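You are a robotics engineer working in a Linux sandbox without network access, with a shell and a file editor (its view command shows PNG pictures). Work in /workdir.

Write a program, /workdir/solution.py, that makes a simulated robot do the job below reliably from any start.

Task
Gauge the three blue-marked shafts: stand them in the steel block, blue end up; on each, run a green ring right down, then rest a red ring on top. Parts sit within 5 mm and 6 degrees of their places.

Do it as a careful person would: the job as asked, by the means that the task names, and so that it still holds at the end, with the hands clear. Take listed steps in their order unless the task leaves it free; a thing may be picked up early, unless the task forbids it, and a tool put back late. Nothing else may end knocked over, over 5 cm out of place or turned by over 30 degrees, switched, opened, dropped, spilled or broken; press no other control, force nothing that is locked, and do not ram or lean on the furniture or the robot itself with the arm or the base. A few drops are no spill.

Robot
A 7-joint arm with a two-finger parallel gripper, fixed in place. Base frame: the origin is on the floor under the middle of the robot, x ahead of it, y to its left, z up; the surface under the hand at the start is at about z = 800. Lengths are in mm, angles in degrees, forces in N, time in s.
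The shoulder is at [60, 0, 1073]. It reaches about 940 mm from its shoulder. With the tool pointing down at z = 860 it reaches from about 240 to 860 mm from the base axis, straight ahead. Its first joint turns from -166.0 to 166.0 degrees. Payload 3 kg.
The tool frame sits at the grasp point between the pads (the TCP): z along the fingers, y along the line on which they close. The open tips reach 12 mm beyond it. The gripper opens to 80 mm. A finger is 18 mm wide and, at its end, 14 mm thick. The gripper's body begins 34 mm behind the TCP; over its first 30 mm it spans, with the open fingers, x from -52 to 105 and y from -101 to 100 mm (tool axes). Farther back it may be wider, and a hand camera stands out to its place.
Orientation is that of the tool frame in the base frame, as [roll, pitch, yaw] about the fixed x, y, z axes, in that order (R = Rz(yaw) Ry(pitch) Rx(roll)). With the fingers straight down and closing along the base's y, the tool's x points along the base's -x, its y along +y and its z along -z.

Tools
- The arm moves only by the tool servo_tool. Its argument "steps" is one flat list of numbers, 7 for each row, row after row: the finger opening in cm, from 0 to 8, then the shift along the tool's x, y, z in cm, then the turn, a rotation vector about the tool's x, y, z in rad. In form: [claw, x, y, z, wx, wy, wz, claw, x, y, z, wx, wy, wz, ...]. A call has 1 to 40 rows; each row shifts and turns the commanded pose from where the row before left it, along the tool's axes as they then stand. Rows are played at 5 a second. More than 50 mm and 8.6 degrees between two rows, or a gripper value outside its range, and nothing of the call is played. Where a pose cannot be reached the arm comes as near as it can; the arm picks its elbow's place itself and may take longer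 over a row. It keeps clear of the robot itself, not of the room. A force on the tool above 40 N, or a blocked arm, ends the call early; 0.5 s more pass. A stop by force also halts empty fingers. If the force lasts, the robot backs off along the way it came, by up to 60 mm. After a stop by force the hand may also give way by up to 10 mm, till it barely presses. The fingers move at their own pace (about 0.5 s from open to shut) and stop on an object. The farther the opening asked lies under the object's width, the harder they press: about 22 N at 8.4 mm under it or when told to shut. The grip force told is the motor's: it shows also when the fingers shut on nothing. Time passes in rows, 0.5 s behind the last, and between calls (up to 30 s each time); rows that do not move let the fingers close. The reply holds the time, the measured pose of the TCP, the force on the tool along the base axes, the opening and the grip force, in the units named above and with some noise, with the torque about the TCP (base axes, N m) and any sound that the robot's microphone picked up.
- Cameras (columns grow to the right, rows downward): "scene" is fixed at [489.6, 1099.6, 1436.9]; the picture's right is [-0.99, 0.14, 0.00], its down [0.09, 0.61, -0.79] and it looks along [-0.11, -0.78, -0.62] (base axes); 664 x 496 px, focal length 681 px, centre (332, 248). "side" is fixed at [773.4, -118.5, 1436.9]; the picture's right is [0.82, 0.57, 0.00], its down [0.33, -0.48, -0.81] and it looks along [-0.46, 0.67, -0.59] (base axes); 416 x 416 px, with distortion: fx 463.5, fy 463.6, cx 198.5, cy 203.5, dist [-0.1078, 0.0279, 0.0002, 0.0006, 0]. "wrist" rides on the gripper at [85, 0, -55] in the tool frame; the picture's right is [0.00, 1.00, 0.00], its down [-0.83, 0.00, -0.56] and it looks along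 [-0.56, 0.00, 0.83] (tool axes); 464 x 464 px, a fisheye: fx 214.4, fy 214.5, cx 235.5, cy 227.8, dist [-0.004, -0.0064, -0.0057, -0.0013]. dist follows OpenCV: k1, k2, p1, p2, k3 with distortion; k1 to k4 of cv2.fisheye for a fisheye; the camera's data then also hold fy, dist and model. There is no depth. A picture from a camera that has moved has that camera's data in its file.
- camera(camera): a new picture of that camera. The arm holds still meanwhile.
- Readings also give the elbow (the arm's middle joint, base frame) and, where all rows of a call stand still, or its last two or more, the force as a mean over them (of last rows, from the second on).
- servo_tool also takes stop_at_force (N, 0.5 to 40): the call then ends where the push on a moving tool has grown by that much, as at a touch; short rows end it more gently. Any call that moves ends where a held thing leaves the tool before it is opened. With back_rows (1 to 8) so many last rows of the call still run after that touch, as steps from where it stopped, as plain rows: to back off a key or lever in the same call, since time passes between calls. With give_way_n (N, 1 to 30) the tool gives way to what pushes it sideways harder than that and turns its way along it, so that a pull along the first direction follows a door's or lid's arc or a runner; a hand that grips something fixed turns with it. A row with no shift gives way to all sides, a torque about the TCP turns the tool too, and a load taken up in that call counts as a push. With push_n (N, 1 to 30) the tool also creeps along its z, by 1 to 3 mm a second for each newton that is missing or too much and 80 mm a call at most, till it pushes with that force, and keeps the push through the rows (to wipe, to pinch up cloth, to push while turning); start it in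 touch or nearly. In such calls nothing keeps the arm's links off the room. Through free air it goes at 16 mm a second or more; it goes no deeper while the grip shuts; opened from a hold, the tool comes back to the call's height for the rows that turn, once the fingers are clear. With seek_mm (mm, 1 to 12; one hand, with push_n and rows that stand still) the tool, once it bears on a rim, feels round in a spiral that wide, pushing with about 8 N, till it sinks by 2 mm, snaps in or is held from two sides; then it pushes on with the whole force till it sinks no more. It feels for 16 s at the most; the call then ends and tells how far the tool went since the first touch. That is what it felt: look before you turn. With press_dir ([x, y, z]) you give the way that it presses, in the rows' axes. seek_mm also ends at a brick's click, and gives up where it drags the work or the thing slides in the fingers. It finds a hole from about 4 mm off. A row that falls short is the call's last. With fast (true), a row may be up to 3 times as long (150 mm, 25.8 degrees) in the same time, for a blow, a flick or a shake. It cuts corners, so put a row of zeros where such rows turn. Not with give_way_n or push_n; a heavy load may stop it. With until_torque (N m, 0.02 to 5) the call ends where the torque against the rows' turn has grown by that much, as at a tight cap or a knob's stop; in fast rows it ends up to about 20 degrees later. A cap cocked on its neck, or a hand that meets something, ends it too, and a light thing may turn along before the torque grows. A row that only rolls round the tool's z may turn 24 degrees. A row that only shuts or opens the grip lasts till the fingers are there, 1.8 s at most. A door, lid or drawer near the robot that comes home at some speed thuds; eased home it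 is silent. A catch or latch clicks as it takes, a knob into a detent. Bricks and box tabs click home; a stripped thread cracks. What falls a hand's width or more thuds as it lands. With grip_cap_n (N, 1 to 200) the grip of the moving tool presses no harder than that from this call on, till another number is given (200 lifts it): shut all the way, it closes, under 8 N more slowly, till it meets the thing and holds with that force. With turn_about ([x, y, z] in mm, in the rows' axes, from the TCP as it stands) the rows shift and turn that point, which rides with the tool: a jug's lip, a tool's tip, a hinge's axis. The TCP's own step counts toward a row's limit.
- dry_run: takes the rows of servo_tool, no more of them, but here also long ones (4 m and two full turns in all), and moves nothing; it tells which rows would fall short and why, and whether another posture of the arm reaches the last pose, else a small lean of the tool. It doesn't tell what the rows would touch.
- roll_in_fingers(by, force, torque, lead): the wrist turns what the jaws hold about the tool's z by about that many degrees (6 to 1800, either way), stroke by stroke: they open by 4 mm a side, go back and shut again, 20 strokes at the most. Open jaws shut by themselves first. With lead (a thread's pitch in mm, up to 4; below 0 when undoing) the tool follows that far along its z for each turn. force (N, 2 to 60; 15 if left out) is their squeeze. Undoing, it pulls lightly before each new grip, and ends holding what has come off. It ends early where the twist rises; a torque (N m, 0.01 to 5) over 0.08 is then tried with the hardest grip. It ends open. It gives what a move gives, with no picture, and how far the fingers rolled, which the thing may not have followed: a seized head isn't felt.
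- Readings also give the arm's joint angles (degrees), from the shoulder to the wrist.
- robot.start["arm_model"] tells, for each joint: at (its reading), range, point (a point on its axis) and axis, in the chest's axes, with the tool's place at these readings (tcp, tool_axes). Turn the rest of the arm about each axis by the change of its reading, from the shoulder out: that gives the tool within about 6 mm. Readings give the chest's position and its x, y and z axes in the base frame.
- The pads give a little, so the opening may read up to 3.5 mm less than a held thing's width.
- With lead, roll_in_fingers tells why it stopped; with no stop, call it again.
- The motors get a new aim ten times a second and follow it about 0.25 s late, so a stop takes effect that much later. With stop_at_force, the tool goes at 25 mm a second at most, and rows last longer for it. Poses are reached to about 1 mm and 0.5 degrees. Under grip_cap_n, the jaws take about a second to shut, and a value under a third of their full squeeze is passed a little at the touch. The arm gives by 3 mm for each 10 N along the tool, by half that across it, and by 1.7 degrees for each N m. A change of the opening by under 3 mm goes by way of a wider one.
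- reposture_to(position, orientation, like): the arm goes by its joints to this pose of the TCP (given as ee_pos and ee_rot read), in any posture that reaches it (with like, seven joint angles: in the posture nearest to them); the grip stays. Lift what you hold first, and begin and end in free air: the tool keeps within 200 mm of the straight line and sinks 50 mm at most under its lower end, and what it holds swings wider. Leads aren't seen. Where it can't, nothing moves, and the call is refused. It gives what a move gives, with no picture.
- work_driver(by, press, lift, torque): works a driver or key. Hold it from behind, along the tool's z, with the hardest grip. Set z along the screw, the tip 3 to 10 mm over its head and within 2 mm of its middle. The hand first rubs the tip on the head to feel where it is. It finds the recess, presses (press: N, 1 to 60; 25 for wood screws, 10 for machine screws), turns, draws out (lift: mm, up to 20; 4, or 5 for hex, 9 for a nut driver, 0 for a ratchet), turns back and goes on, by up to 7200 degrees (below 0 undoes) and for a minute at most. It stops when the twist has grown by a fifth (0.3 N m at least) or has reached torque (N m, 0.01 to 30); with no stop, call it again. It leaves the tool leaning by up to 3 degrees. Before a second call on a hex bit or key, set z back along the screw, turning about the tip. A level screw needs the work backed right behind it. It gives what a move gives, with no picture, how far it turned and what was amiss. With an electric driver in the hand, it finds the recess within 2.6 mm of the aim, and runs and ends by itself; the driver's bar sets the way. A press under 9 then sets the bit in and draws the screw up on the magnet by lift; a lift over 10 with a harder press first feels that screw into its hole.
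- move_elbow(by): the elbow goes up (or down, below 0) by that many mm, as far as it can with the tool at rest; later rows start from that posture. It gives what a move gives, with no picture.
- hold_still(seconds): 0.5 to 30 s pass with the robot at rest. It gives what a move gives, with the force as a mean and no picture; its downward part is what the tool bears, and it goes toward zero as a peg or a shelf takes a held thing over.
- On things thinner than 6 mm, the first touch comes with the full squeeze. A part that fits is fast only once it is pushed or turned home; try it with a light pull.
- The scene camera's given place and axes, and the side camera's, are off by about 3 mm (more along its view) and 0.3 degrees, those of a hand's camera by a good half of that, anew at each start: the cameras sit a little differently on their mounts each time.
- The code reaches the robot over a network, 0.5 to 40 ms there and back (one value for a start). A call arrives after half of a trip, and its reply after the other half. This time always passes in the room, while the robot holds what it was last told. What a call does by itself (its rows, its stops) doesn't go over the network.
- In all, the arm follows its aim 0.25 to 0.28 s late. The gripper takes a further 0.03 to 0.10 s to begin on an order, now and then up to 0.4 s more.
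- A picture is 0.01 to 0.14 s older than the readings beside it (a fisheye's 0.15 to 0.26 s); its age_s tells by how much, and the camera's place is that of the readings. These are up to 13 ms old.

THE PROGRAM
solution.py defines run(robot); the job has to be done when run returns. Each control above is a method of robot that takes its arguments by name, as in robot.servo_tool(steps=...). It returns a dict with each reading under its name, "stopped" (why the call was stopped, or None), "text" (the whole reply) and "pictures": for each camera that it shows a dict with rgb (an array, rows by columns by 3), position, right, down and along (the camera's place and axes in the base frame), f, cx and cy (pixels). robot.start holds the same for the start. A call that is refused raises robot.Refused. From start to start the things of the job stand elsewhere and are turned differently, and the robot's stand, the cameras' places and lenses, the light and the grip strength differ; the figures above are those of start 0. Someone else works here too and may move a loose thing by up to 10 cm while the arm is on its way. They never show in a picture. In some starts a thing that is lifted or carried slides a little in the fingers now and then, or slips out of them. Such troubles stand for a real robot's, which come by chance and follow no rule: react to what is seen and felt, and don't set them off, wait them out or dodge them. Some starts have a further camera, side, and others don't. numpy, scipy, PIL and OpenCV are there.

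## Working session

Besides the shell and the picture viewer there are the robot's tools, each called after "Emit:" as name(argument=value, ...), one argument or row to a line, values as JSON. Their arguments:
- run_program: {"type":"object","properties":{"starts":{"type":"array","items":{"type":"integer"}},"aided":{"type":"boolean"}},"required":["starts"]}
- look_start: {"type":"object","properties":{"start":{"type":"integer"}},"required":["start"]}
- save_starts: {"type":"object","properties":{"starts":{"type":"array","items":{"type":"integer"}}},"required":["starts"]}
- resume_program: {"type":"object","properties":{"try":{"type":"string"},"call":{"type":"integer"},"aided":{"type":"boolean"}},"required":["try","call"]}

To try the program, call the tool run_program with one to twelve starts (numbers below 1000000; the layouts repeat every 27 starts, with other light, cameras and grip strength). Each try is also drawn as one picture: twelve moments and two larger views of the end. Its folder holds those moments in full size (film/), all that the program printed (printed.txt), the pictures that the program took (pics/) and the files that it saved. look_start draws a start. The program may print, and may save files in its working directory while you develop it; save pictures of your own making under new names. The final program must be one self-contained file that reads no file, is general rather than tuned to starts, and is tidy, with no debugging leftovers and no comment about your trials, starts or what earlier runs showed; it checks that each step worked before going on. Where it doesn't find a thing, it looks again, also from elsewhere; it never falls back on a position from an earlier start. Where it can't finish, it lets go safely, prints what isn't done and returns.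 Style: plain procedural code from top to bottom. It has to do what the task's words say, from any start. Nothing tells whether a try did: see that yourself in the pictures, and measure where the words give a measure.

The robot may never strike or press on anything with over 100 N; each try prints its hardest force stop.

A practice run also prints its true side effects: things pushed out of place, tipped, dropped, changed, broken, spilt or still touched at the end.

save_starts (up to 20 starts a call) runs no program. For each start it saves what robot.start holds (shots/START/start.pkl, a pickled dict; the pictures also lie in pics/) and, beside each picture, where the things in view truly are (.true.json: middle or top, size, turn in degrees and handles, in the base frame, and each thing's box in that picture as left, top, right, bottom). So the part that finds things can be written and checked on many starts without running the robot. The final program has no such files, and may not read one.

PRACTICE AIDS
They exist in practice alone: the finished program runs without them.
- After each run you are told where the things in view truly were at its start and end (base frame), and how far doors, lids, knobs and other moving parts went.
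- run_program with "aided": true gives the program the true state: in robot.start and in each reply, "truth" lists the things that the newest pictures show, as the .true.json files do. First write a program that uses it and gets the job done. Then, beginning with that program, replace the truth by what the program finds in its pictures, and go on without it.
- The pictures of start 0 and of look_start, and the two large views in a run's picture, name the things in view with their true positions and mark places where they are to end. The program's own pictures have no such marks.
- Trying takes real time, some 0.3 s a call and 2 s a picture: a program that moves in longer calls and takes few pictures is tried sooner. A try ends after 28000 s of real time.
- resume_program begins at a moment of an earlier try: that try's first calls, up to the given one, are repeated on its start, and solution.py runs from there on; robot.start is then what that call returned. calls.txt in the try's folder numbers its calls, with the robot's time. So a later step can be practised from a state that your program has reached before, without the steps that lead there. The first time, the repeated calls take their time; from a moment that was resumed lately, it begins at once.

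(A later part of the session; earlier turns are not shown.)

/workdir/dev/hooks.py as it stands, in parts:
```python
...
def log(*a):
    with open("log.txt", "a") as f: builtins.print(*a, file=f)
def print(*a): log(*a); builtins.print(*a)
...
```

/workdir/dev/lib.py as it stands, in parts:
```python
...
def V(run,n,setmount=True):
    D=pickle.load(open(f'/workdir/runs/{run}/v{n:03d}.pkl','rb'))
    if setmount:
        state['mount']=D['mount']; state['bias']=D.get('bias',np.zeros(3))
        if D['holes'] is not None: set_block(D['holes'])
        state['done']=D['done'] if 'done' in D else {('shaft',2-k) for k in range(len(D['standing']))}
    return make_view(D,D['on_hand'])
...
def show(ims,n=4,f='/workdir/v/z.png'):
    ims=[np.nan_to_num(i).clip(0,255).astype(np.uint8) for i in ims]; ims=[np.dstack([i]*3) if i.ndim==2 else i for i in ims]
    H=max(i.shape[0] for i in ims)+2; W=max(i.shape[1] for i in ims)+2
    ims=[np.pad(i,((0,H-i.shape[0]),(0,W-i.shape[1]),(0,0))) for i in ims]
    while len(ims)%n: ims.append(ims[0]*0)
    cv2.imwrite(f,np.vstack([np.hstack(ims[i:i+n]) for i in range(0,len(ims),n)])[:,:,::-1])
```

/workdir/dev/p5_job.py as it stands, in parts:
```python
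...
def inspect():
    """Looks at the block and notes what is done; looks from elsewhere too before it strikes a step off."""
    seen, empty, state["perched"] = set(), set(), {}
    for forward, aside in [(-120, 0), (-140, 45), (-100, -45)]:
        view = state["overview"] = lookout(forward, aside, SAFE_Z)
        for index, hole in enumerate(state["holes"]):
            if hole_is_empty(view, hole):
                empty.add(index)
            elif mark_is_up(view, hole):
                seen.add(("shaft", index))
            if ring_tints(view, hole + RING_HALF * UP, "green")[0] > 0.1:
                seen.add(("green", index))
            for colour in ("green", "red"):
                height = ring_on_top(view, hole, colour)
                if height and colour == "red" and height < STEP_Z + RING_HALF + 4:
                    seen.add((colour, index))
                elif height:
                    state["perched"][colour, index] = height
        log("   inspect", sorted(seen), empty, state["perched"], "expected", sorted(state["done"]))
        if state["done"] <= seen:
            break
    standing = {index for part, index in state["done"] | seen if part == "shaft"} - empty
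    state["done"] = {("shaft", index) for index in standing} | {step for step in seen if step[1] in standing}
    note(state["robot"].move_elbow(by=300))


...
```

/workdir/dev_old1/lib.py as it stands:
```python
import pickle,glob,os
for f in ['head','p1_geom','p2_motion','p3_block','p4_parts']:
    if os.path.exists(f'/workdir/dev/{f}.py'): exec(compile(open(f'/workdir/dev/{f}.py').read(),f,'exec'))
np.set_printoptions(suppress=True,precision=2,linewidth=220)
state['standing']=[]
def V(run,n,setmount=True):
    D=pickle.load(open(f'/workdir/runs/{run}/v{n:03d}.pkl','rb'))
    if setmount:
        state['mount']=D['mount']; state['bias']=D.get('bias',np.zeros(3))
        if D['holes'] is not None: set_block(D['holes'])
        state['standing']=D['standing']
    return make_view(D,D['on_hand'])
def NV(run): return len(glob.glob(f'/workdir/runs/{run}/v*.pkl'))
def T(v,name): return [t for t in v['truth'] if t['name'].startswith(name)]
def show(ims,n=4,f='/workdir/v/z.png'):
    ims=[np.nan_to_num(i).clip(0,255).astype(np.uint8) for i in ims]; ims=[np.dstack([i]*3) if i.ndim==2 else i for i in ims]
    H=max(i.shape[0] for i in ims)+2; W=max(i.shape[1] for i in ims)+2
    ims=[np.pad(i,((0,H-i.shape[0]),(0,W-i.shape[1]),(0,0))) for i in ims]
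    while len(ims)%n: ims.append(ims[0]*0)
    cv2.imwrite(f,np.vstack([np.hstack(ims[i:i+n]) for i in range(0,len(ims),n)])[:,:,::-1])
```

Emit:
run_program(
  starts=[51,34,44,2],
  aided=true,
)

```text
start 51: the program ran to its end; ended at 883 s after 362 calls; force stops 0; side effects: none; picture: runs/020_start51/film.png
truly, at the start (base frame, mm): blue-marked shaft middle [487.0, 466.0, 821.0], turned -46.0 degrees; blue-marked shaft middle [517.0, 493.0, 821.0], turned -46.0 degrees; blue-marked shaft middle [548.0, 519.0, 821.0], turned -46.0 degrees; green ring gauge middle [422.0, 670.0, 805.0], turned -125.0 degrees; green ring gauge middle [337.0, 676.0, 805.0], turned 64.0 degrees; green ring gauge middle [352.0, 592.0, 805.0], turned -89.0 degrees; red ring gauge middle [762.0, 361.0, 805.0], turned -151.0 degrees; red ring gauge middle [719.0, 511.0, 805.0], turned 20.0 degrees; red ring gauge middle [573.0, 384.0, 805.0], turned 169.0 degrees; top tool cabinet drawer middle [395.0, -254.0, 841.0], slid to 0.0 (shut 0.0, open 375.0)
truly, at the end (base frame, mm): blue-marked shaft middle [625.0, 574.0, 933.0], turned 134.0 degrees; blue-marked shaft middle [585.0, 614.0, 933.0], turned 138.0 degrees; blue-marked shaft middle [546.0, 653.0, 933.0], turned -147.0 degrees; green ring gauge middle [625.0, 574.0, 843.0], turned -76.0 degrees; green ring gauge middle [545.0, 653.0, 843.0], turned -95.0 degrees; green ring gauge middle [585.0, 614.0, 843.0], turned 90.0 degrees; red ring gauge middle [585.0, 614.0, 1051.0], turned -101.0 degrees; red ring gauge middle [545.0, 653.0, 1050.0], turned -34.0 degrees; red ring gauge middle [626.0, 574.0, 1050.0], turned 35.0 degrees; long shaft rest middle [517.0, 493.0, 811.0], turned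 -46.0 degrees; gauge block middle [585.0, 614.0, 819.0], turned -45.0 degrees; reject crate middle [643.0, 799.0, 837.0], turned -45.0 degrees; idle roller middle [835.0, 538.0, 850.0], turned to 0.0 degrees (shut 0.0, open 360.0); power key of the roller stand middle [815.0, 518.0, 821.0], slid to -0.0 (shut 0.0, open 2.0); notched comb middle [355.0, 812.0, 811.0], turned -45.0 degrees; driven roller middle [855.0, 558.0, 850.0], turned to 0.0 degrees (shut 0.0, open 360.0)
truly, parts that move: top tool cabinet drawer slides from 0 (shut) to 375 (open) mm: 0 at the start, 0 to 0 on the way, 0 at the end; power key of the roller stand slides from 0 (shut) to 2 (open) mm: -0 at the start, -0 to -0 on the way, -0 at the end; idle roller turns from 0 (shut) to 360 (open) degrees: 0 at the start, 0 to 0 on the way, 0 at the end; right bench drawer slides from 0 (shut) to 340 (open) mm: 0 at the start, 0 to 0 on the way, 0 at the end; driven roller turns from 0 (shut) to 360 (open) degrees: 0 at the start, 0 to 0 on the way, 0 at the end
shaft at the left hole: the shaft does not go into its hole
green ring at the middle hole: the ring does not go onto its shaft
red ring at the right hole: no loose red ring was found

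start 34: the program ran to its end; ended at 797 s after 289 calls; force stops 0; side effects: none; picture: runs/020_start34/film.png
truly, at the start (base frame, mm): blue-marked shaft middle [404.0, 246.0, 821.0], turned -45.0 degrees; blue-marked shaft middle [434.0, 273.0, 821.0], turned -45.0 degrees; blue-marked shaft middle [464.0, 299.0, 821.0], turned -45.0 degrees; green ring gauge middle [352.0, 429.0, 805.0], turned 116.0 degrees; green ring gauge middle [301.0, 498.0, 805.0], turned -39.0 degrees; green ring gauge middle [221.0, 521.0, 805.0], turned 9.0 degrees; red ring gauge middle [627.0, 133.0, 805.0], turned -133.0 degrees; red ring gauge middle [574.0, 320.0, 805.0], turned 33.0 degrees; red ring gauge middle [616.0, 362.0, 805.0], turned -20.0 degrees; long shaft rest middle [434.0, 273.0, 811.0], turned -45.0 degrees; gauge block middle [479.0, 437.0, 819.0], turned -45.0 degrees
truly, at the end (base frame, mm): blue-marked shaft middle [519.0, 398.0, 933.0], turned 42.0 degrees; blue-marked shaft middle [479.0, 437.0, 933.0], turned 87.0 degrees; blue-marked shaft middle [440.0, 477.0, 933.0], turned 58.0 degrees; green ring gauge middle [519.0, 398.0, 843.0], turned 155.0 degrees; green ring gauge middle [479.0, 437.0, 843.0], turned -60.0 degrees; green ring gauge middle [440.0, 477.0, 843.0], turned -66.0 degrees; red ring gauge middle [441.0, 477.0, 1050.0], turned -88.0 degrees; red ring gauge middle [480.0, 437.0, 1051.0], turned 19.0 degrees; red ring gauge middle [519.0, 398.0, 1050.0], turned 19.0 degrees; gauge block middle [479.0, 437.0, 819.0], turned -45.0 degrees; long shaft rest middle [434.0, 273.0, 811.0], turned -45.0 degrees; reject crate middle [537.0, 622.0, 837.0], turned -45.0 degrees; idle roller middle [729.0,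 362.0, 850.0], turned to 0.0 degrees (shut 0.0, open 360.0); power key of the roller stand middle [709.0, 341.0, 821.0], slid to -0.0 (shut 0.0, open 2.0); notched comb middle [249.0, 635.0, 811.0], turned -45.0 degrees; driven roller middle [748.0, 381.0, 850.0], turned to 0.0 degrees (shut 0.0, open 360.0)
truly, parts that move: idle roller turns from 0 (shut) to 360 (open) degrees: 0 at the start, 0 to 0 on the way, 0 at the end; power key of the roller stand slides from 0 (shut) to 2 (open) mm: -0 at the start, -0 to -0 on the way, -0 at the end; driven roller turns from 0 (shut) to 360 (open) degrees: 0 at the start, 0 to 0 on the way, 0 at the end; right bench drawer slides from 0 (shut) to 340 (open) mm: 0 at the start, 0 to 0 on the way, 0 at the end
Moving a ring aside: something is in the way of the hand

start 44: the program ran to its end; ended at 1061 s after 449 calls; force stops 0; side effects: none; picture: runs/020_start44/film.png
truly, at the start (base frame, mm): blue-marked shaft middle [518.0, -58.0, 821.0], turned -86.0 degrees; blue-marked shaft middle [558.0, -57.0, 821.0], turned -86.0 degrees; blue-marked shaft middle [598.0, -56.0, 821.0], turned -86.0 degrees; green ring gauge middle [692.0, 93.0, 805.0], turned 177.0 degrees; green ring gauge middle [616.0, 129.0, 805.0], turned 132.0 degrees; green ring gauge middle [676.0, 182.0, 805.0], turned 72.0 degrees; red ring gauge middle [714.0, -229.0, 805.0], turned 167.0 degrees; red ring gauge middle [657.0, -270.0, 805.0], turned 12.0 degrees; red ring gauge middle [589.0, -310.0, 805.0], turned -136.0 degrees
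truly, at the end (base frame, mm): blue-marked shaft middle [698.0, -136.0, 933.0], turned 117.0 degrees; blue-marked shaft middle [698.0, -80.0, 933.0], turned 6.0 degrees; blue-marked shaft middle [698.0, -24.0, 933.0], turned 151.0 degrees; green ring gauge middle [698.0, -136.0, 843.0], turned -132.0 degrees; green ring gauge middle [698.0, -80.0, 843.0], turned 126.0 degrees; green ring gauge middle [698.0, -24.0, 843.0], turned -12.0 degrees; red ring gauge middle [698.0, -80.0, 1051.0], turned -176.0 degrees; red ring gauge middle [698.0, -136.0, 1051.0], turned 36.0 degrees; red ring gauge middle [699.0, -24.0, 1050.0], turned -118.0 degrees; long shaft rest middle [558.0, -57.0, 811.0], turned -86.0 degrees; gauge block middle [698.0, -80.0, 819.0], turned -90.0 degrees; reject crate middle [870.0, 10.0, 837.0], turned -90.0 degrees; idle roller middle [822.0, -310.0, 850.0], turned to 0.0 degrees (shut 0.0, open 360.0); power key of the roller stand middle [792.0, -310.0, 821.0], slid to -0.0 (shut 0.0, open 2.0); notched comb middle [675.0, 223.0, 811.0], turned -90.0 degrees; driven roller middle [848.0, -310.0, 850.0], turned to 0.0 degrees (shut 0.0, open 360.0)
truly, parts that move: idle roller turns from 0 (shut) to 360 (open) degrees: 0 at the start, 0 to 0 on the way, 0 at the end; power key of the roller stand slides from 0 (shut) to 2 (open) mm: -0 at the start, -0 to -0 on the way, -0 at the end; driven roller turns from 0 (shut) to 360 (open) degrees: 0 at the start, 0 to 0 on the way, 0 at the end; right bench drawer slides from 0 (shut) to 340 (open) mm: 0 at the start, 0 to 0 on the way, 0 at the end
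shaft at the middle hole: the shaft does not go into its hole
red ring at the right hole: the ring does not go onto its shaft
red ring at the left hole: no loose red ring was found
red ring at the left hole: no loose red ring was found
red ring at the left hole: no loose red ring was found
red ring at the left hole: no loose red ring was found
red ring at the left hole: no loose red ring was found
Not done: red ring at the left hole

start 2: the program ran to its end; ended at 544 s after 237 calls; force stops 0; side effects: none; picture: runs/020_start2/film.png
truly, at the start (base frame, mm): blue-marked shaft middle [376.0, 444.0, 821.0], turned -41.0 degrees; blue-marked shaft middle [404.0, 473.0, 821.0], turned -41.0 degrees; blue-marked shaft middle [431.0, 502.0, 821.0], turned -41.0 degrees; green ring gauge middle [325.0, 682.0, 805.0], turned -108.0 degrees; green ring gauge middle [297.0, 593.0, 805.0], turned -133.0 degrees; green ring gauge middle [398.0, 633.0, 805.0], turned -65.0 degrees; red ring gauge middle [611.0, 335.0, 805.0], turned -84.0 degrees; red ring gauge middle [645.0, 384.0, 805.0], turned 115.0 degrees; red ring gauge middle [639.0, 263.0, 805.0], turned -123.0 degrees; long shaft rest middle [404.0, 473.0, 811.0], turned -41.0 degrees; gauge block middle [515.0, 543.0, 819.0], turned -45.0 degrees
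truly, at the end (base frame, mm): blue-marked shaft middle [554.0, 504.0, 933.0], turned -134.0 degrees; blue-marked shaft middle [515.0, 543.0, 933.0], turned 88.0 degrees; blue-marked shaft middle [475.0, 583.0, 933.0], turned 129.0 degrees; green ring gauge middle [475.0, 583.0, 843.0], turned 175.0 degrees; green ring gauge middle [515.0, 543.0, 843.0], turned 177.0 degrees; green ring gauge middle [554.0, 503.0, 843.0], turned 5.0 degrees; red ring gauge middle [515.0, 543.0, 1051.0], turned -67.0 degrees; red ring gauge middle [555.0, 504.0, 1050.0], turned 148.0 degrees; red ring gauge middle [474.0, 583.0, 1050.0], turned -105.0 degrees; gauge block middle [515.0, 543.0, 819.0], turned -45.0 degrees; long shaft rest middle [405.0, 474.0, 811.0], turned -41.0 degrees; idle roller middle [765.0, 468.0, 850.0], turned to 0.0 degrees (shut 0.0, open 360.0); power key of the roller stand middle [744.0, 447.0, 821.0], slid to -0.0 (shut 0.0, open 2.0); driven roller middle [784.0, 487.0, 850.0], turned to 0.0 degrees (shut 0.0, open 360.0); reject crate middle [572.0, 729.0, 837.0], turned -45.0 degrees
truly, parts that move: idle roller turns from 0 (shut) to 360 (open) degrees: 0 at the start, 0 to 0 on the way, 0 at the end; power key of the roller stand slides from 0 (shut) to 2 (open) mm: -0 at the start, -0 to -0 on the way, -0 at the end; right bench drawer slides from 0 (shut) to 340 (open) mm: 0 at the start, 0 to 0 on the way, 0 at the end; driven roller turns from 0 (shut) to 360 (open) degrees: 0 at the start, 0 to 0 on the way, 0 at the end; digital scale tare button slides from 0 (shut) to 2 (open) mm: -0 at the start, -0 to -0 on the way, -0 at the end
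```

```bash
cd /workdir; grep -v "^  t\|^\[pic" runs/020_start44/log.txt | cut -c1-230 | head -230
```

```text
   near [('green', array([616., 127., 810.]), np.float64(2.7), np.float64(2.7)), ('green', array([691.,  91., 810.]), np.float64(3.2), np.float64(3.2)), ('red', array([ 655., -269.,  810.]), np.float64(1.6), np.float64(1.0))]
   inspect [] {0, 1, 2} {} expected []
   shaft [590.64  41.76 822.46] 0.0766935170779358 [94.66  1.2 ] 0.7366784
      truly in hand blue-marked shaft [-2.8 39.6  0.1] [559. -57. 821.] -86.0 10 [815.0, 827.0]
      truly in hand blue-marked shaft [-1.  -0.3  1.3] [599. -56. 821.] -86.0 37 [814.0, 828.0]
      truly in hand blue-marked shaft [-0.5  0.2  1.1] [ 697.  -26. 1004.] -90.0 90 [879.0, 1129.0]
   feel [  0.52   0.54 817.76]
   depth [  0.77   0.48 -30.54]
   inspect [('shaft', 2)] {0, 1} {} expected [('shaft', 2)]
   shaft [551.25  41.48 821.74] 0.2111353076474667 [94.64 -0.54] 0.7325121
      truly in hand blue-marked shaft [-2.6 39.4 -0.5] [519. -58. 821.] -86.0 15 [815.0, 827.0]
      truly in hand blue-marked shaft [-1.   0.5  0.7] [558. -57. 821.] -86.0 9 [815.0, 827.0]
      truly in hand blue-marked shaft [-2.9  0.4  4.1] [ 700.  -76. 1004.] -128.0 89 [879.0, 1129.0]
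   feel [  0.28   0.26 837.64]
   feel [ -0.32  -0.44 837.64]
   feel [ -0.47   0.31 837.94]
   feel [  0.54  -0.81 837.74]
      truly in hand blue-marked shaft [-2.3 -0.2  3.9] [690. -69. 973.] -133.0 89 [848.0, 1099.0]
   tip now [104.34  -0.    69.56]
   feel [  0.15  -0.64 837.4 ]
   feel [  0.34   0.29 837.3 ]
   feel [ -0.85   0.26 837.5 ]
   feel [ -0.35  -0.34 837.2 ]
   feel [  0.15   1.16 837.2 ]
   feel [  0.64  -0.61 837.2 ]
   feel [ -0.56   0.39 837.2 ]
   feel [  1.15   0.96 837.4 ]
   feel [  0.95  -0.44 837.3 ]
   feel [ -0.86  -1.31 837.4 ]
   feel [  1.69   1.43 837.3 ]
   feel [  0.44  -0.71 837.3 ]
   feel [  0.69   0.83 837.4 ]
   feel [ -1.21   0.13 837.4 ]
shaft at the middle hole: the shaft does not go into its hole
   inspect [('shaft', 2)] {0, 1} {} expected [('shaft', 2)]
   shaft [550.76  42.02 821.91] 0.27371750310685933 [94.82  2.42] 0.74171436
      truly in hand blue-marked shaft [-3.1 40.5 -0.8] [517. -58. 821.] -86.0 16 [815.0, 827.0]
      truly in hand blue-marked shaft [-1.2 -0.5  0.3] [558. -57. 821.] -86.0 8 [815.0, 827.0]
      truly in hand blue-marked shaft [-1.1  0.6  0.5] [ 697.  -79. 1003.] -141.0 90 [878.0, 1128.0]
   feel [ -0.05  -0.03 818.84]
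   depth [ -0.05   0.07 -29.56]
   inspect [('shaft', 1), ('shaft', 2)] {0} {} expected [('shaft', 1), ('shaft', 2)]
   shaft [509.97  40.1  821.55] 0.03689227718482405 [94.78  0.9 ] 0.74217254
      truly in hand blue-marked shaft [-0.9 -0.1 -0.3] [518. -58. 821.] -86.0 14 [815.0, 827.0]
      truly in hand blue-marked shaft [-0.4  0.   0.3] [ 697. -136. 1004.] -123.0 90 [879.0, 1129.0]
   feel [  0.5    0.16 817.42]
   depth [  0.05  -0.1  -30.38]
   inspect [('shaft', 0), ('shaft', 1), ('shaft', 2)] set() {} expected [('shaft', 0), ('shaft', 1), ('shaft', 2)]
   ring [691.98  93.39 810.23] 0.05175133663538894
   ring grasp [689.06  94.46 815.39 -22.33  18.  ] 0.96
      truly in hand green ring gauge [ 0.8 -0.1 11. ] [692.  93. 805.] 177.0 0 [800.0, 810.0]
      truly in hand green ring gauge [ 0.3  0.1 11.4] [ 699. -136. 1081.] -142.0 0 [1076.0, 1086.0]
   feel [  -0.65    0.28 1034.69]
   let go at [-0.13  0.42 33.01]
      truly in hand blue-marked shaft [-46.3   0.1 -29.4] [ 697. -136.  933.] -18.0 90 [808.0, 1058.0]
      truly in hand green ring gauge [ 2.1 -0.1 10.9] [ 697. -136.  870.] -130.0 3 [864.0, 876.0]
   inspect [('green', 0), ('shaft', 0), ('shaft', 1), ('shaft', 2)] set() {} expected [('green', 0), ('shaft', 0), ('shaft', 1), ('shaft', 2)]
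   ring [615.64 128.84 809.9 ] 0.08529644707379407
   ring grasp [615.77 128.87 813.2   11.82   0.  ] 0.0
      truly in hand green ring gauge [-0.5 -0.1  8.3] [616. 129. 805.] 132.0 0 [800.0, 810.0]
      truly in hand green ring gauge [-0.4 -0.2  7.9] [ 699.  -79. 1084.] 120.0 0 [1078.0, 1089.0]
   feel [   0.3    -0.53 1034.2 ]
   let go at [ 0.69  0.12 43.26]
      truly in hand blue-marked shaft [-39.5  -0.4 -25.4] [698. -80. 933.] -57.0 90 [808.0, 1058.0]
      truly in hand green ring gauge [ 1.1 -0.3  8.6] [698. -80. 880.] 121.0 1 [875.0, 886.0]
   inspect [('green', 0), ('green', 1), ('shaft', 0), ('shaft', 1), ('shaft', 2)] set() {} expected [('green', 0), ('green', 1), ('shaft', 0), ('shaft', 1), ('shaft', 2)]
   ring [675.37 182.13 808.82] 0.04538684321905095
   ring grasp [672.78 179.68 815.39  45.09  18.  ] 1.46
      truly in hand green ring gauge [ 0.4 -0.7 11.6] [675. 182. 805.] 72.0 0 [800.0, 810.0]
      truly in hand green ring gauge [ 0.4 -0.1 10.6] [ 698.  -25. 1081.] 8.0 0 [1076.0, 1086.0]
   feel [  -0.26   -0.07 1034.3 ]
   let go at [ 1.03  0.21 31.37]
      truly in hand blue-marked shaft [-47.9   1.6 -30. ] [699. -22. 933.] -119.0 89 [808.0, 1058.0]
      truly in hand green ring gauge [ 1.2 -0.1 11. ] [698. -23. 869.] -12.0 2 [863.0, 874.0]
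   inspect [('green', 0), ('green', 1), ('green', 2), ('shaft', 0), ('shaft', 1), ('shaft', 2)] set() {} expected [('green', 0), ('green', 1), ('green', 2), ('shaft', 0), ('shaft', 1), ('shaft', 2)]
   ring [ 656.11 -269.85  810.81] 0.21944421138666936
   ring grasp [ 655.06 -269.52  814.46   -7.33    9.  ] 0.48
      truly in hand red ring gauge [1.2 0.2 9.5] [ 656. -269.  805.] 12.0 0 [800.0, 810.0]
      truly in hand red ring gauge [ 0.2 -0.3  9.9] [ 696. -136. 1083.] 35.0 0 [1078.0, 1088.0]
   feel [   1.19    0.28 1046.1 ]
   inspect [('green', 0), ('green', 1), ('green', 2), ('shaft', 0), ('shaft', 1), ('shaft', 2)] set() {} expected [('green', 0), ('green', 1), ('green', 2), ('red', 0), ('shaft', 0), ('shaft', 1), ('shaft', 2)]
   inspect [('green', 0), ('green', 1), ('green', 2), ('shaft', 0), ('shaft', 1), ('shaft', 2)] set() {} expected [('green', 0), ('green', 1), ('green', 2), ('red', 0), ('shaft', 0), ('shaft', 1), ('shaft', 2)]
   inspect [('green', 0), ('green', 1), ('green', 2), ('shaft', 0), ('shaft', 1), ('shaft', 2)] set() {} expected [('green', 0), ('green', 1), ('green', 2), ('red', 0), ('shaft', 0), ('shaft', 1), ('shaft', 2)]
   ring [ 713.71 -229.12  811.18] 0.02586404886061811
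   ring grasp [ 711.99 -231.69  816.2  -122.75  -36.  ] 14.28
      truly in hand red ring gauge [-3.7  0.  10.6] [ 714. -229.  805.] 166.0 0 [800.0, 810.0]
   set aside [ 683.54 -326.64  816.2  -130.27  -36.  ] [np.float64(8.78), np.float64(9.06), np.float64(7.68)] [[685.9277967155734, -323.81885238322866, 805.0], [545.9277967155734, -247.81885238322866, 805.0], [541.9277967155734, 8
   inspect [('green', 0), ('green', 1), ('green', 2), ('shaft', 0), ('shaft', 1), ('shaft', 2)] set() {} expected [('green', 0), ('green', 1), ('green', 2), ('shaft', 0), ('shaft', 1), ('shaft', 2)]
   ring [ 685.6  -324.33  809.41] 0.08136631115668741
   ring grasp [ 684.22 -323.68  814.46  -25.32    9.  ] 0.36
      truly in hand red ring gauge [ 0.6 -0.1  9.3] [ 685. -325.  805.] 159.0 0 [800.0, 810.0]
      truly in hand red ring gauge [ 0.4 -0.1  8.9] [ 699. -136. 1083.] -158.0 0 [1077.0, 1088.0]
      truly in hand red ring gauge [ 6.4  0.2 41.4] [ 698. -136. 1050.] 35.0 4 [1044.0, 1057.0]
   feel [   0.76    0.47 1055.49]
   feel [  -0.64   -0.63 1055.59]
   feel [  -0.54    0.77 1055.29]
   feel [   0.66   -1.13 1055.59]
   feel [   0.36   -0.23 1055.49]
   feel [  -1.34    0.67 1055.59]
   feel [   1.36    1.47 1055.59]
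   feel [  -0.14   -1.93 1055.39]
   feel [   1.66   -0.93 1055.49]
   feel [  -1.74   -0.43 1057.49]
   feel [  -0.94    2.57 1057.99]
   feel [   2.56    0.67 1057.79]
   feel [  -1.14   -2.73 1057.99]
   feel [  -3.64    1.07 1057.99]
   feel [   1.76   -2.73 1058.09]
   feel [   0.76    2.57 1057.79]
red ring at the right hole: the ring does not go onto its shaft
   inspect [('green', 0), ('green', 1), ('green', 2), ('red', 0), ('shaft', 0), ('shaft', 1), ('shaft', 2)] set() {} expected [('green', 0), ('green', 1), ('green', 2), ('shaft', 0), ('shaft', 1), ('shaft', 2)]
   ring [ 685.2  -325.05  809.12] 0.10667920426277919
   ring grasp [ 682.04 -323.55  815.39  -25.38   18.  ] 0.72
      truly in hand red ring gauge [-1.1  0.  10.8] [ 686. -325.  805.] 159.0 0 [800.0, 810.0]
      truly in hand red ring gauge [-1.2 -0.2 11.1] [ 698.  -81. 1083.] -176.0 0 [1078.0, 1088.0]
   feel [   0.37    0.27 1045.39]
   inspect [('green', 0), ('green', 1), ('green', 2), ('red', 0), ('red', 1), ('shaft', 0), ('shaft', 1), ('shaft', 2)] set() {} expected [('green', 0), ('green', 1), ('green', 2), ('red', 0), ('red', 1), ('shaft', 0), ('shaft', 1
   ring [ 588.27 -309.96  809.11] 0.09278808509541067
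   ring grasp [ 588.16 -309.91  813.2   -42.79    0.  ] 0.12
      truly in hand red ring gauge [0.6 0.1 8.6] [ 588. -310.  805.] -136.0 0 [800.0, 810.0]
      truly in hand red ring gauge [0.5 0.2 8.3] [ 697.  -23. 1083.] -118.0 1 [1077.0, 1088.0]
   feel [   0.37   -0.8  1046.09]
   inspect [('green', 0), ('green', 1), ('green', 2), ('red', 0), ('red', 1), ('shaft', 0), ('shaft', 1), ('shaft', 2)] set() {} expected [('green', 0), ('green', 1), ('green', 2), ('red', 0), ('red', 1), ('red', 2), ('shaft', 0),
   inspect [('green', 0), ('green', 1), ('green', 2), ('red', 0), ('red', 1), ('shaft', 0), ('shaft', 1), ('shaft', 2)] set() {} expected [('green', 0), ('green', 1), ('green', 2), ('red', 0), ('red', 1), ('red', 2), ('shaft', 0),
   inspect [('green', 0), ('green', 1), ('green', 2), ('red', 0), ('red', 1), ('shaft', 0), ('shaft', 1), ('shaft', 2)] set() {} expected [('green', 0), ('green', 1), ('green', 2), ('red', 0), ('red', 1), ('red', 2), ('shaft', 0),
red ring at the left hole: no loose red ring was found
   inspect [('green', 0), ('green', 1), ('green', 2), ('red', 0), ('red', 1), ('shaft', 0), ('shaft', 1), ('shaft', 2)] set() {} expected [('green', 0), ('green', 1), ('green', 2), ('red', 0), ('red', 1), ('shaft', 0), ('shaft', 1
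red ring at the left hole: no loose red ring was found
   inspect [('green', 0), ('green', 1), ('green', 2), ('red', 0), ('red', 1), ('shaft', 0), ('shaft', 1), ('shaft', 2)] set() {} expected [('green', 0), ('green', 1), ('green', 2), ('red', 0), ('red', 1), ('shaft', 0), ('shaft', 1
red ring at the left hole: no loose red ring was found
   inspect [('green', 0), ('green', 1), ('green', 2), ('red', 0), ('red', 1), ('shaft', 0), ('shaft', 1), ('shaft', 2)] set() {} expected [('green', 0), ('green', 1), ('green', 2), ('red', 0), ('red', 1), ('shaft', 0), ('shaft', 1
red ring at the left hole: no loose red ring was found
   inspect [('green', 0), ('green', 1), ('green', 2), ('red', 0), ('red', 1), ('shaft', 0), ('shaft', 1), ('shaft', 2)] set() {} expected [('green', 0), ('green', 1), ('green', 2), ('red', 0), ('red', 1), ('shaft', 0), ('shaft', 1
red ring at the left hole: no loose red ring was found
   inspect [('green', 0), ('green', 1), ('green', 2), ('red', 0), ('red', 1), ('shaft', 0), ('shaft', 1), ('shaft', 2)] set() {} expected [('green', 0), ('green', 1), ('green', 2), ('red', 0), ('red', 1), ('shaft', 0), ('shaft', 1
Not done: red ring at the left hole
```

```bash
cd /workdir; sed -i 's/log("   inspect", sorted(seen), empty, state\["perched"\], "expected", sorted(state\["done"\]))/log("   inspect", "missing", state["done"] - seen, "extra", seen - state["done"], empty, state["perched"])/' dev/p5_job.py; cat > dev/lg.sh <<'E'
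#!/bin/sh
grep -v "^  t" runs/$1/log.txt | sed -e 's/np.float64//g; s/array//g; s/      truly in hand/   TIH/; s/blue-marked //; s/ ring gauge//' | python3 -c "
import sys,re
out=''
for l in sys.stdin:
    l=l.rstrip()
    if l.startswith('[pic'):
        out+='['+l.split()[1]+']'; continue
    if l.startswith('   inspect ['):
        a,b=l[11:].split(' expected '); a=eval(a[:a.index(']')+1]); b=eval(b)
        l='   inspect missing %s extra %s'%(set(b)-set(a),set(a)-set(b))
    if l.startswith('   feel') :
        out+=' f'+re.sub(' +',' ',l[7:]); continue
    print(out+re.sub(' +',' ',l)[:170]); out=''
"
E
chmod +x dev/lg.sh; dev/lg.sh 020_start51
```

```text
[0][1][2][3][4][5][6] near [('green', ([422., 669., 810.]), (1.6), (1.6))]
[7] inspect missing set() extra set()
[8][9] shaft [478.67 591.46 820. ] 0.07599675578087352 [134. -1.16] 0.7360813
[10][11] TIH shaft [-2.7 40.3 -0.6] [517. 493. 821.] -46.0 10 [815.0, 827.0]
 TIH shaft [-0.3 -0.1 1. ] [548. 519. 821.] -46.0 36 [814.0, 828.0]
[12] TIH shaft [-1.3 -0.2 1.2] [ 546. 655. 1007.] -101.0 90 [882.0, 1132.0]
 f [ 0.14 -1.25 839.19] f [ -0.06 -0.78 839.19] f [ 0.16 0.43 839.39] f [ -0.86 0.02 839.49][13] TIH shaft [0.5 0.4 1.8] [533. 651. 973.] -98.0 90 [848.0, 1098.0]
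 tip now [108.68 -0. 65.86]
 f [ -0.01 0.74 837.6 ] f [ 0.05 -0.33 837.5 ] f [ -0.99 -0.05 837.6 ] f [ 1.21 0.25 837.6 ] f [ 0.13 -0.44 837.7 ] f [ 0.61 1.15 837.6 ] f [ 0.94 0.76 837.6 ] f [ -1.99 -0.65 837.5 ] f [ 0. -0.55 837.8 ] f [ 0.34 1.76 837.67] f [ -1.05 -0.66 837.51] f [ -0.17 0.66 837.7 ] f [ 0.33 -0.14 837.7 ] f [ 1.35 -0.96 837.61]shaft at the left hole: the shaft does not go into its hole
[14] inspect missing set() extra set()
[15][16] shaft [481.07 587.99 821.89] 0.0021051712762409714 [134.12 -0.84] 0.72742
[17][18] TIH shaft [-6.5 39.8 -2.7] [517. 492. 821.] -46.0 9 [815.0, 827.0]
 TIH shaft [-3.7 0.1 -0.8] [548. 517. 821.] -46.0 34 [814.0, 828.0]
[19] TIH shaft [-1.8 0. -0. ] [ 547. 653. 1002.] 11.0 90 [877.0, 1127.0]
 f [ -0.09 -0.5 817.38] depth [ 0.89 -0.53 -29.82]
[20] inspect missing set() extra set()
[21][22] shaft [449.01 563.27 823.22] 0.20198025168000058 [134. -0.42] 0.7370373
[23][24] TIH shaft [-0.8 40. -0.8] [486. 465. 821.] -46.0 21 [815.0, 827.0]
 TIH shaft [0.9 0.3 0.4] [516. 491. 821.] -46.0 7 [815.0, 827.0]
[25] TIH shaft [ 0.7 0.3 -0.1] [ 586. 612. 1003.] -25.0 90 [878.0, 1128.0]
 f [ 0.25 0.45 816.79] depth [ 0.45 0.85 -30.41]
[26] inspect missing set() extra set()
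[27][28] shaft [417.32 537.06 821.02] 0.14994458522048792 [134.24 0.36] 0.72767496
[29][30] TIH shaft [-1. 0.1 0.1] [487. 466. 821.] -46.0 18 [815.0, 827.0]
[31] TIH shaft [-1.5 -0.1 0.6] [ 624. 575. 1003.] -78.0 90 [878.0, 1128.0]
 f [ -1.18 1.12 837.5 ] f [ 0.98 0.39 819.4 ] depth [ 0.88 -0.28 -30.4 ]
[32] inspect missing set() extra set()
[33][34] ring [422.35 669.9 808.52] 0.1405136868074812
 ring grasp [418.64 668.04 815.98 27.79 27. ] 1.32
[35][36] TIH green [ 3.8 0.5 12.1] [422. 670. 805.] -125.0 0 [800.0, 810.0]
[37] TIH green [ 3.7 0.2 12.4] [ 624. 571. 1080.] -89.0 0 [1075.0, 1085.0]
 f [ 0.86 0.91 1045.8 ] f [ -0.31 0.3 1045.9 ] f [ 0.46 -0.69 1035.7 ] let go at [ 0.04 1.75 28.67]
[38] TIH shaft [-46.6 1. -30.9] [624. 576. 933.] -55.0 89 [808.0, 1058.0]
 TIH green [ 4.4 0.5 11.1] [624. 575. 867.] -76.0 2 [861.0, 872.0]
[39] inspect missing set() extra set()
[40][41] ring [352.2 591.97 810.06] 0.26997537167351987
 ring grasp [354.91 594.65 815.98 224.25 27. ] 2.4000000000000004
[42][43] TIH green [ 2.7 -0.2 12.7] [352. 593. 805.] -90.0 0 [800.0, 810.0]
[44] TIH green [ 2.9 -0. 12.8] [ 584. 614. 1081.] 91.0 0 [1076.0, 1086.0]
 f [ 0.49 0.13 1045.4 ] f [ -1.89 -0.15 1046.31] f [ 0.39 -0.07 1045.3 ] f [ -0.14 0.5 1046.32] f [ -0.5 -1.46 1046.03] f [ -0.62 1.39 1046.01] f [ 1.48 -0.81 1045.91] f [ 1.68 2.09 1046.01] f [ 0.45 0.47 1045.4 ] f [ -0.52 -0.31 1046.11] f [ 1.18 -1.91 1046.01] f [ 2.08 0.09 1045.91] f [ -1.32 1.39 1046.11] f [ -0.42 1.49 1046.21] f [ -1.62 -1.71 1046.01] f [ 1.48 1.69 1046.01] f [ 1.38 -1.61 1045.91] f [ -0.92 -2.71 1046.11] f [ -2.62 0.59 1046.11] f [ 0.48 2.09 1046.21]green ring at the middle hole: the ring does not go onto its shaft
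[45] inspect missing set() extra set()
[46][47] ring [353.94 593.44 810.31] 0.06658732696455802
 ring grasp [356.67 596.19 815.98 224.19 27. ] 2.4000000000000004
[48][49] TIH green [ 1.7 0.6 11.5] [356. 592. 805.] -90.0 0 [800.0, 810.0]
[50] TIH green [ 2.1 -0.3 11.9] [ 586. 613. 1084.] 91.0 0 [1079.0, 1090.0]
 f [ 0.29 -0.66 1034.41] let go at [ 0.8 1.52 31.42]
[51] TIH shaft [-47. 0.4 -29.5] [585. 615. 933.] -77.0 89 [808.0, 1058.0]
 TIH green [ 3.5 -0.2 11.4] [585. 614. 868.] 90.0 2 [862.0, 874.0]
[52] inspect missing set() extra set()
[53][54] ring [336.87 676.3 809.25] 0.0795787560607689
 ring grasp [340.38 675.51 815.98 168.52 27. ] 1.92
[55][56] TIH green [ 3. 0.4 11.7] [337. 675. 805.] 64.0 0 [800.0, 810.0]
[57] TIH green [ 2.4 -0.1 11.5] [ 544. 652. 1082.] -79.0 0 [1076.0, 1087.0]
 f [ -1.28 1.49 1034.59] let go at [ 1.25 0.2 31.56]
[58] TIH shaft [-45.7 -0.1 -29.2] [546. 653. 933.] 65.0 90 [808.0, 1058.0]
 TIH green [ 3.4 -0.2 11.8] [546. 653. 869.] -95.0 3 [863.0, 875.0]
[59] inspect missing set() extra set()
[60][61][62] ring [573.01 384.12 809.16] 0.11987203491257012
 ring grasp [576.34 385.24 815.98 198.84 27. ] 3.9000000000000004
[63][64] TIH red [ 2.2 0.3 11.8] [573. 385. 805.] 169.0 0 [800.0, 810.0]
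[65] TIH red [ 2.5 0.3 11.8] [ 623. 575. 1081.] 35.0 0 [1076.0, 1086.0]
 f [ 2.21 -0.63 1045.9 ][66] inspect missing {('red', 0)} extra set()
[67] inspect missing {('red', 0)} extra set()
[68] inspect missing set() extra set()
[69][70][71][72] ring [761.91 360.87 809.47] 0.17660174470981513
 ring grasp [758.29 361.14 815.98 -4.66 27. ] 1.32
[73][74] TIH red [ 2.3 0.1 11.3] [762. 361. 805.] -151.0 0 [800.0, 810.0]
[75] TIH red [ 1.5 -0. 11.4] [ 586. 614. 1082.] -101.0 0 [1077.0, 1087.0]
 f [ -0.05 -0.05 1045.6 ][76] inspect missing {('red', 0)} extra set()
[77] inspect missing {('red', 0)} extra set()
[78] inspect missing {('red', 0)} extra set()
[79][80][81][82][83][84][85][86][87][88][89][90][91]red ring at the right hole: no loose red ring was found
[92] inspect missing set() extra {('red', 0)}
[93][94][95] ring [719.15 512.89 807.62] 0.04906299785247527
 ring grasp [717.82 507.82 815.98 80.44 27. ] 7.4399999999999995
[96][97] TIH red [ 3. 0.3 10.9] [717. 511. 805.] 20.0 0 [800.0, 810.0]
[98] TIH red [ 2.6 0. 11.3] [ 546. 650. 1081.] -34.0 1 [1076.0, 1087.0]
 f [ 0.19 -0.17 1045.64][99] inspect missing set() extra set()
```

```bash
cd /workdir; dev/lg.sh 020_start34; cat dev/lib.py
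```

```text
[0][1][2][3][4][5][6] near [('green', ([301., 497., 810.]), (0.5), (0.1)), ('green', ([351., 428., 810.]), (0.0), (0.0)), ('red', ([613., 361., 810.]), (29.2), (12.5)), ('red', ([572., 319., 
[7][8] ring [615.45 361.69 809.73] 0.07052537706083024
 ring grasp [614.07 361.32 814.46 15.44 9. ] 9.98
[9]Moving a ring aside: something is in the way of the hand
[10] near [('green', ([351., 429., 810.]), (0.0), (0.0)), ('green', ([301., 497., 810.]), (0.5), (0.1)), ('red', ([613., 361., 810.]), (26.0), (12.6)), ('red', ([572., 319., 
[11][12] ring [615.41 361.47 810.28] 0.0589404830598583
 ring grasp [614.9 360.29 814.46 60.43 9. ] 13.411220488548626
[13][14] TIH red [56. 15.5 1.2] [574. 320. 805.] 33.0 0 [800.0, 810.0]
 TIH red [-0. 0.4 10.3] [615. 362. 805.] -20.0 0 [800.0, 810.0]
 set aside [663.16 275.48 814.46 82.66 9. ] [(2.34), (10.92), (1.6800000000000002)] [[663.3551578005495, 276.96211516338565, 805.0], [555.3551578005495, 116.9621151633856
[15] near [('green', ([351., 428., 810.]), (0.0), (0.0)), ('green', ([301., 496., 810.]), (0.5), (0.1)), ('red', ([577., 480., 810.]), (115.0), (24.8)), ('red', ([571., 319.,
[16][17] near [('green', ([352., 428., 810.]), (0.0), (0.0)), ('green', ([301., 497., 810.]), (0.5), (0.1)), ('red', ([573., 319., 810.]), (8.0), (0.0))]
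[18][19] ring [574.22 319.73 809.05] 0.10347152018235488
 ring grasp [574.09 319.65 813.2 29.11 0. ] 0.0
[20][21] TIH red [0.2 0.2 8.7] [574. 320. 805.] 33.0 0 [800.0, 810.0]
 set aside [627.36 208.96 813.2 -11.58 0. ] [(0.24), (10.84), (2.94)] [[627.3551578005495, 208.96211516338565, 805.0], [555.3551578005495, 116.96211516338565, 805.0], [26
[22] near [('green', ([351., 430., 810.]), (0.0), (0.0)), ('green', ([301., 497., 810.]), (0.5), (0.1)), ('red', ([577., 480., 810.]), (113.5), (23.3))]
[23][24] near [('green', ([351., 429., 810.]), (0.0), (0.0)), ('green', ([301., 497., 810.]), (0.5), (0.1))]
[25] inspect missing set() extra set()
[26][27] shaft [394.85 369.01 821.83] 0.12719092778806856 [134.64 0.74] 0.7655251
[28][29] TIH shaft [-1.9 40.3 -0.6] [434. 272. 821.] -45.0 10 [815.0, 827.0]
 TIH shaft [-0.5 -0.1 0.3] [464. 299. 821.] -45.0 34 [814.0, 828.0]
[30] TIH shaft [-1.1 0.2 1.5] [ 440. 478. 1005.] -136.0 90 [880.0, 1130.0]
 f [ -0.93 0.02 837.57] f [ 0.16 -0.44 817.67] depth [ 0.81 -0.59 -30.24]
[31] inspect missing set() extra set()
[32][33] shaft [364.62 342.85 820.9 ] 0.0813859876443696 [135. -0.94] 0.75258386
[34][35] TIH shaft [-4. 40.4 -0.5] [404. 246. 821.] -45.0 15 [815.0, 827.0]
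 TIH shaft [-2.1 0.1 0.7] [434. 273. 821.] -45.0 11 [815.0, 827.0]
[36] TIH shaft [-1.6 0. 1.3] [ 480. 438. 1005.] 150.0 90 [880.0, 1130.0]
 f [ -0.36 0.65 837.24] f [ 0.21 -0.33 816.85] depth [ 0.1 0.16 -30.46]
[37] inspect missing set() extra set()
[38][39] shaft [335.02 316.1 820.73] 0.1481980036264696 [135.12 0.66] 0.7566539
[40][41] TIH shaft [-0.8 -0.2 -0.3] [405. 246. 821.] -45.0 16 [815.0, 827.0]
[42] TIH shaft [-1.5 0.2 -0.3] [ 520. 398. 1004.] 139.0 90 [879.0, 1129.0]
 f [ -0.72 0.97 837.29] f [ 0.68 -1.13 837.19] f [ -0.46 0.48 818.18] depth [ -0.52 0.47 -30.81]
[43] inspect missing set() extra set()
[44][45] ring [351.24 429.17 809.75] 0.10160439394744376
 ring grasp [351.32 429.24 813.2 50.7 0. ] 0.0
[46][47] TIH green [0.3 0.5 8.1] [351. 430. 805.] 116.0 0 [800.0, 810.0]
[48] TIH green [-0. 0.4 8.5] [ 520. 398. 1084.] 135.0 0 [1079.0, 1089.0]
 f [ 0.68 -1.13 1046.2 ] f [ -0.52 1.57 1046.2 ] f [ -0.32 -1.03 1045.8 ] f [ 0.78 0.87 1046.3 ] f [ -1.32 -0.63 1045.8 ] f [ -0.12 0.67 1037.2 ] let go at [ 0.5 0.88 34.02]
[49] TIH shaft [-47.4 -0.5 -29.4] [520. 400. 933.] -110.0 89 [808.0, 1058.0]
 TIH green [1.6 0.4 8.5] [519. 398. 871.] 155.0 1 [866.0, 876.0]
[50] inspect missing set() extra set()
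[51][52] ring [301.29 497.7 809.71] 0.13947463865675017
 ring grasp [301.38 497.74 813.2 58.81 0. ] 0.0
[53][54] TIH green [0.2 0.2 8.4] [302. 497. 805.] -39.0 0 [800.0, 810.0]
[55] TIH green [-0.9 -0.2 8.5] [ 480. 439. 1082.] -53.0 0 [1077.0, 1087.0]
 f [ 0.38 -0.46 1034.6 ] let go at [ 0.34 0.86 33.4 ]
[56] TIH shaft [-48. 0.5 -30.3] [480. 439. 933.] -118.0 89 [808.0, 1058.0]
 TIH green [ 0.7 -0.1 9.6] [480. 438. 870.] -60.0 1 [865.0, 876.0]
[57] inspect missing set() extra set()
[58][59] ring [221.62 520.9 808.64] 0.09555919408801047
 ring grasp [221.51 520.64 813.2 96.95 0. ] 0.24
[60][61] TIH green [-0.1 -0.1 7.8] [222. 521. 805.] 9.0 0 [800.0, 810.0]
[62] TIH green [-0.3 -0.7 7.6] [ 438. 476. 1085.] -62.0 1 [1079.0, 1090.0]
 f [ -0.39 -0.26 1033.6 ] let go at [ 1.09 1.12 36.75]
[63] TIH shaft [-44.7 1.4 -29.3] [441. 479. 933.] -125.0 89 [808.0, 1058.0]
 TIH green [0.7 0.3 8.4] [441. 478. 874.] -66.0 1 [869.0, 880.0]
[64] inspect missing set() extra set()
[65][66] ring [662.48 276.54 810.07] 0.05647234760448798
 ring grasp [660.47 273.72 815.98 52.66 27. ] 2.3200000000000003
[67][68] TIH red [ 1.7 -0.2 10.7] [663. 276. 805.] 8.0 0 [800.0, 810.0]
[69] TIH red [ 1.1 -0.7 10.7] [ 521. 398. 1082.] 19.0 0 [1077.0, 1087.0]
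 f [ -0.18 0.9 1045.9 ][70] inspect missing set() extra set()
[71][72] ring [627.68 209.14 810.02] 0.0998076866885283
 ring grasp [627.85 209.19 813.2 18.43 0. ] 0.0
[73][74] TIH red [-0.5 -0.2 8. ] [628. 209. 805.] -8.0 0 [800.0, 810.0]
[75] TIH red [-0.2 -0.3 7.5] [ 480. 434. 1085.] 19.0 0 [1079.0, 1090.0]
 f [ 0.25 0.34 1045.5 ][76] inspect missing set() extra set()
[77][78] ring [626.98 132.67 809.67] 0.009739631698309145
 ring grasp [627.04 132.68 813.2 -18.05 0. ] 0.24
[79][80] TIH red [-1.2 -0.2 9. ] [627. 133. 805.] -132.0 0 [800.0, 810.0]
[81] TIH red [-1. 0.6 9.2] [ 437. 477. 1085.] -88.0 0 [1080.0, 1090.0]
 f [ 0.84 0.14 1046. ][82] inspect missing set() extra set()
import pickle,glob,os
for f in ['head','p1_geom','p2_motion','p3_block','p4_parts','p5_job']:
    if os.path.exists(f'/workdir/dev/{f}.py'): exec(compile(open(f'/workdir/dev/{f}.py').read(),f,'exec'))
np.set_printoptions(suppress=True,precision=2,linewidth=220)
state.update({'done':set(),'mount':np.zeros(6),'bias':np.zeros(3),'views':[],'low things':[],'blocked':[],'tried':[],'trail':[],'opening':80})
def log(*a): print(*a)
def V(run,n,setmount=True):
    D=pickle.load(open(f'/workdir/runs/{run}/v{n:03d}.pkl','rb'))
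    if setmount:
        state['mount']=D['mount']; state['bias']=D.get('bias',np.zeros(3))
        if D['holes'] is not None: set_block(D['holes'])
        state['done']=D['done'] if 'done' in D else {('shaft',2-k) for k in range(len(D['standing']))}
    return make_view(D,D['on_hand'])
def NV(run): return len(glob.glob(f'/workdir/runs/{run}/v*.pkl'))
def T(v,name): return [t for t in v['truth'] if t['name'].startswith(name)]
def show(ims,n=4,f='/workdir/v/z.png'):
    ims=[np.nan_to_num(i).clip(0,255).astype(np.uint8) for i in ims]; ims=[np.dstack([i]*3) if i.ndim==2 else i for i in ims]
    H=max(i.shape[0] for i in ims)+2; W=max(i.shape[1] for i in ims)+2
    ims=[np.pad(i,((0,H-i.shape[0]),(0,W-i.shape[1]),(0,0))) for i in ims]
    while len(ims)%n: ims.append(ims[0]*0)
    cv2.imwrite(f,np.vstack([np.hstack(ims[i:i+n]) for i in range(0,len(ims),n)])[:,:,::-1])
```

```bash
cd /workdir; dev/lg.sh 020_start44 | grep -n "inspect" | head -30; cat > /tmp/a.py <<'E'
exec(open('/workdir/dev/lib.py').read())
ims=[]
for run,ns in [('020_start51',[66,67,68,76,77,78]),('020_start34',[70,82])]:
    for n in ns:
        v=V(run,n); ims.append(v['img'])
show(ims,4)
E
python3 /tmp/a.py
```

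```text
2:[7] inspect missing set() extra set()
8:[13] inspect missing set() extra set()
16:[20] inspect missing set() extra set()
22:[26] inspect missing set() extra set()
27:[32] inspect missing set() extra set()
35:[39] inspect missing set() extra set()
43:[46] inspect missing set() extra set()
51:[53] inspect missing set() extra set()
56: f [ 1.19 0.28 1046.1 ][59] inspect missing {('red', 0)} extra set()
57:[60] inspect missing {('red', 0)} extra set()
58:[61] inspect missing {('red', 0)} extra set()
63:[66] inspect missing set() extra set()
70:[72] inspect missing set() extra {('red', 0)}
75: f [ 0.37 0.27 1045.39][78] inspect missing set() extra set()
80: f [ 0.37 -0.8 1046.09][84] inspect missing {('red', 2)} extra set()
81:[85] inspect missing {('red', 2)} extra set()
82:[86] inspect missing {('red', 2)} extra set()
84:[96] inspect missing set() extra set()
86:[105] inspect missing set() extra set()
88:[116] inspect missing set() extra set()
90:[127] inspect missing set() extra set()
92:[140] inspect missing set() extra set()
```

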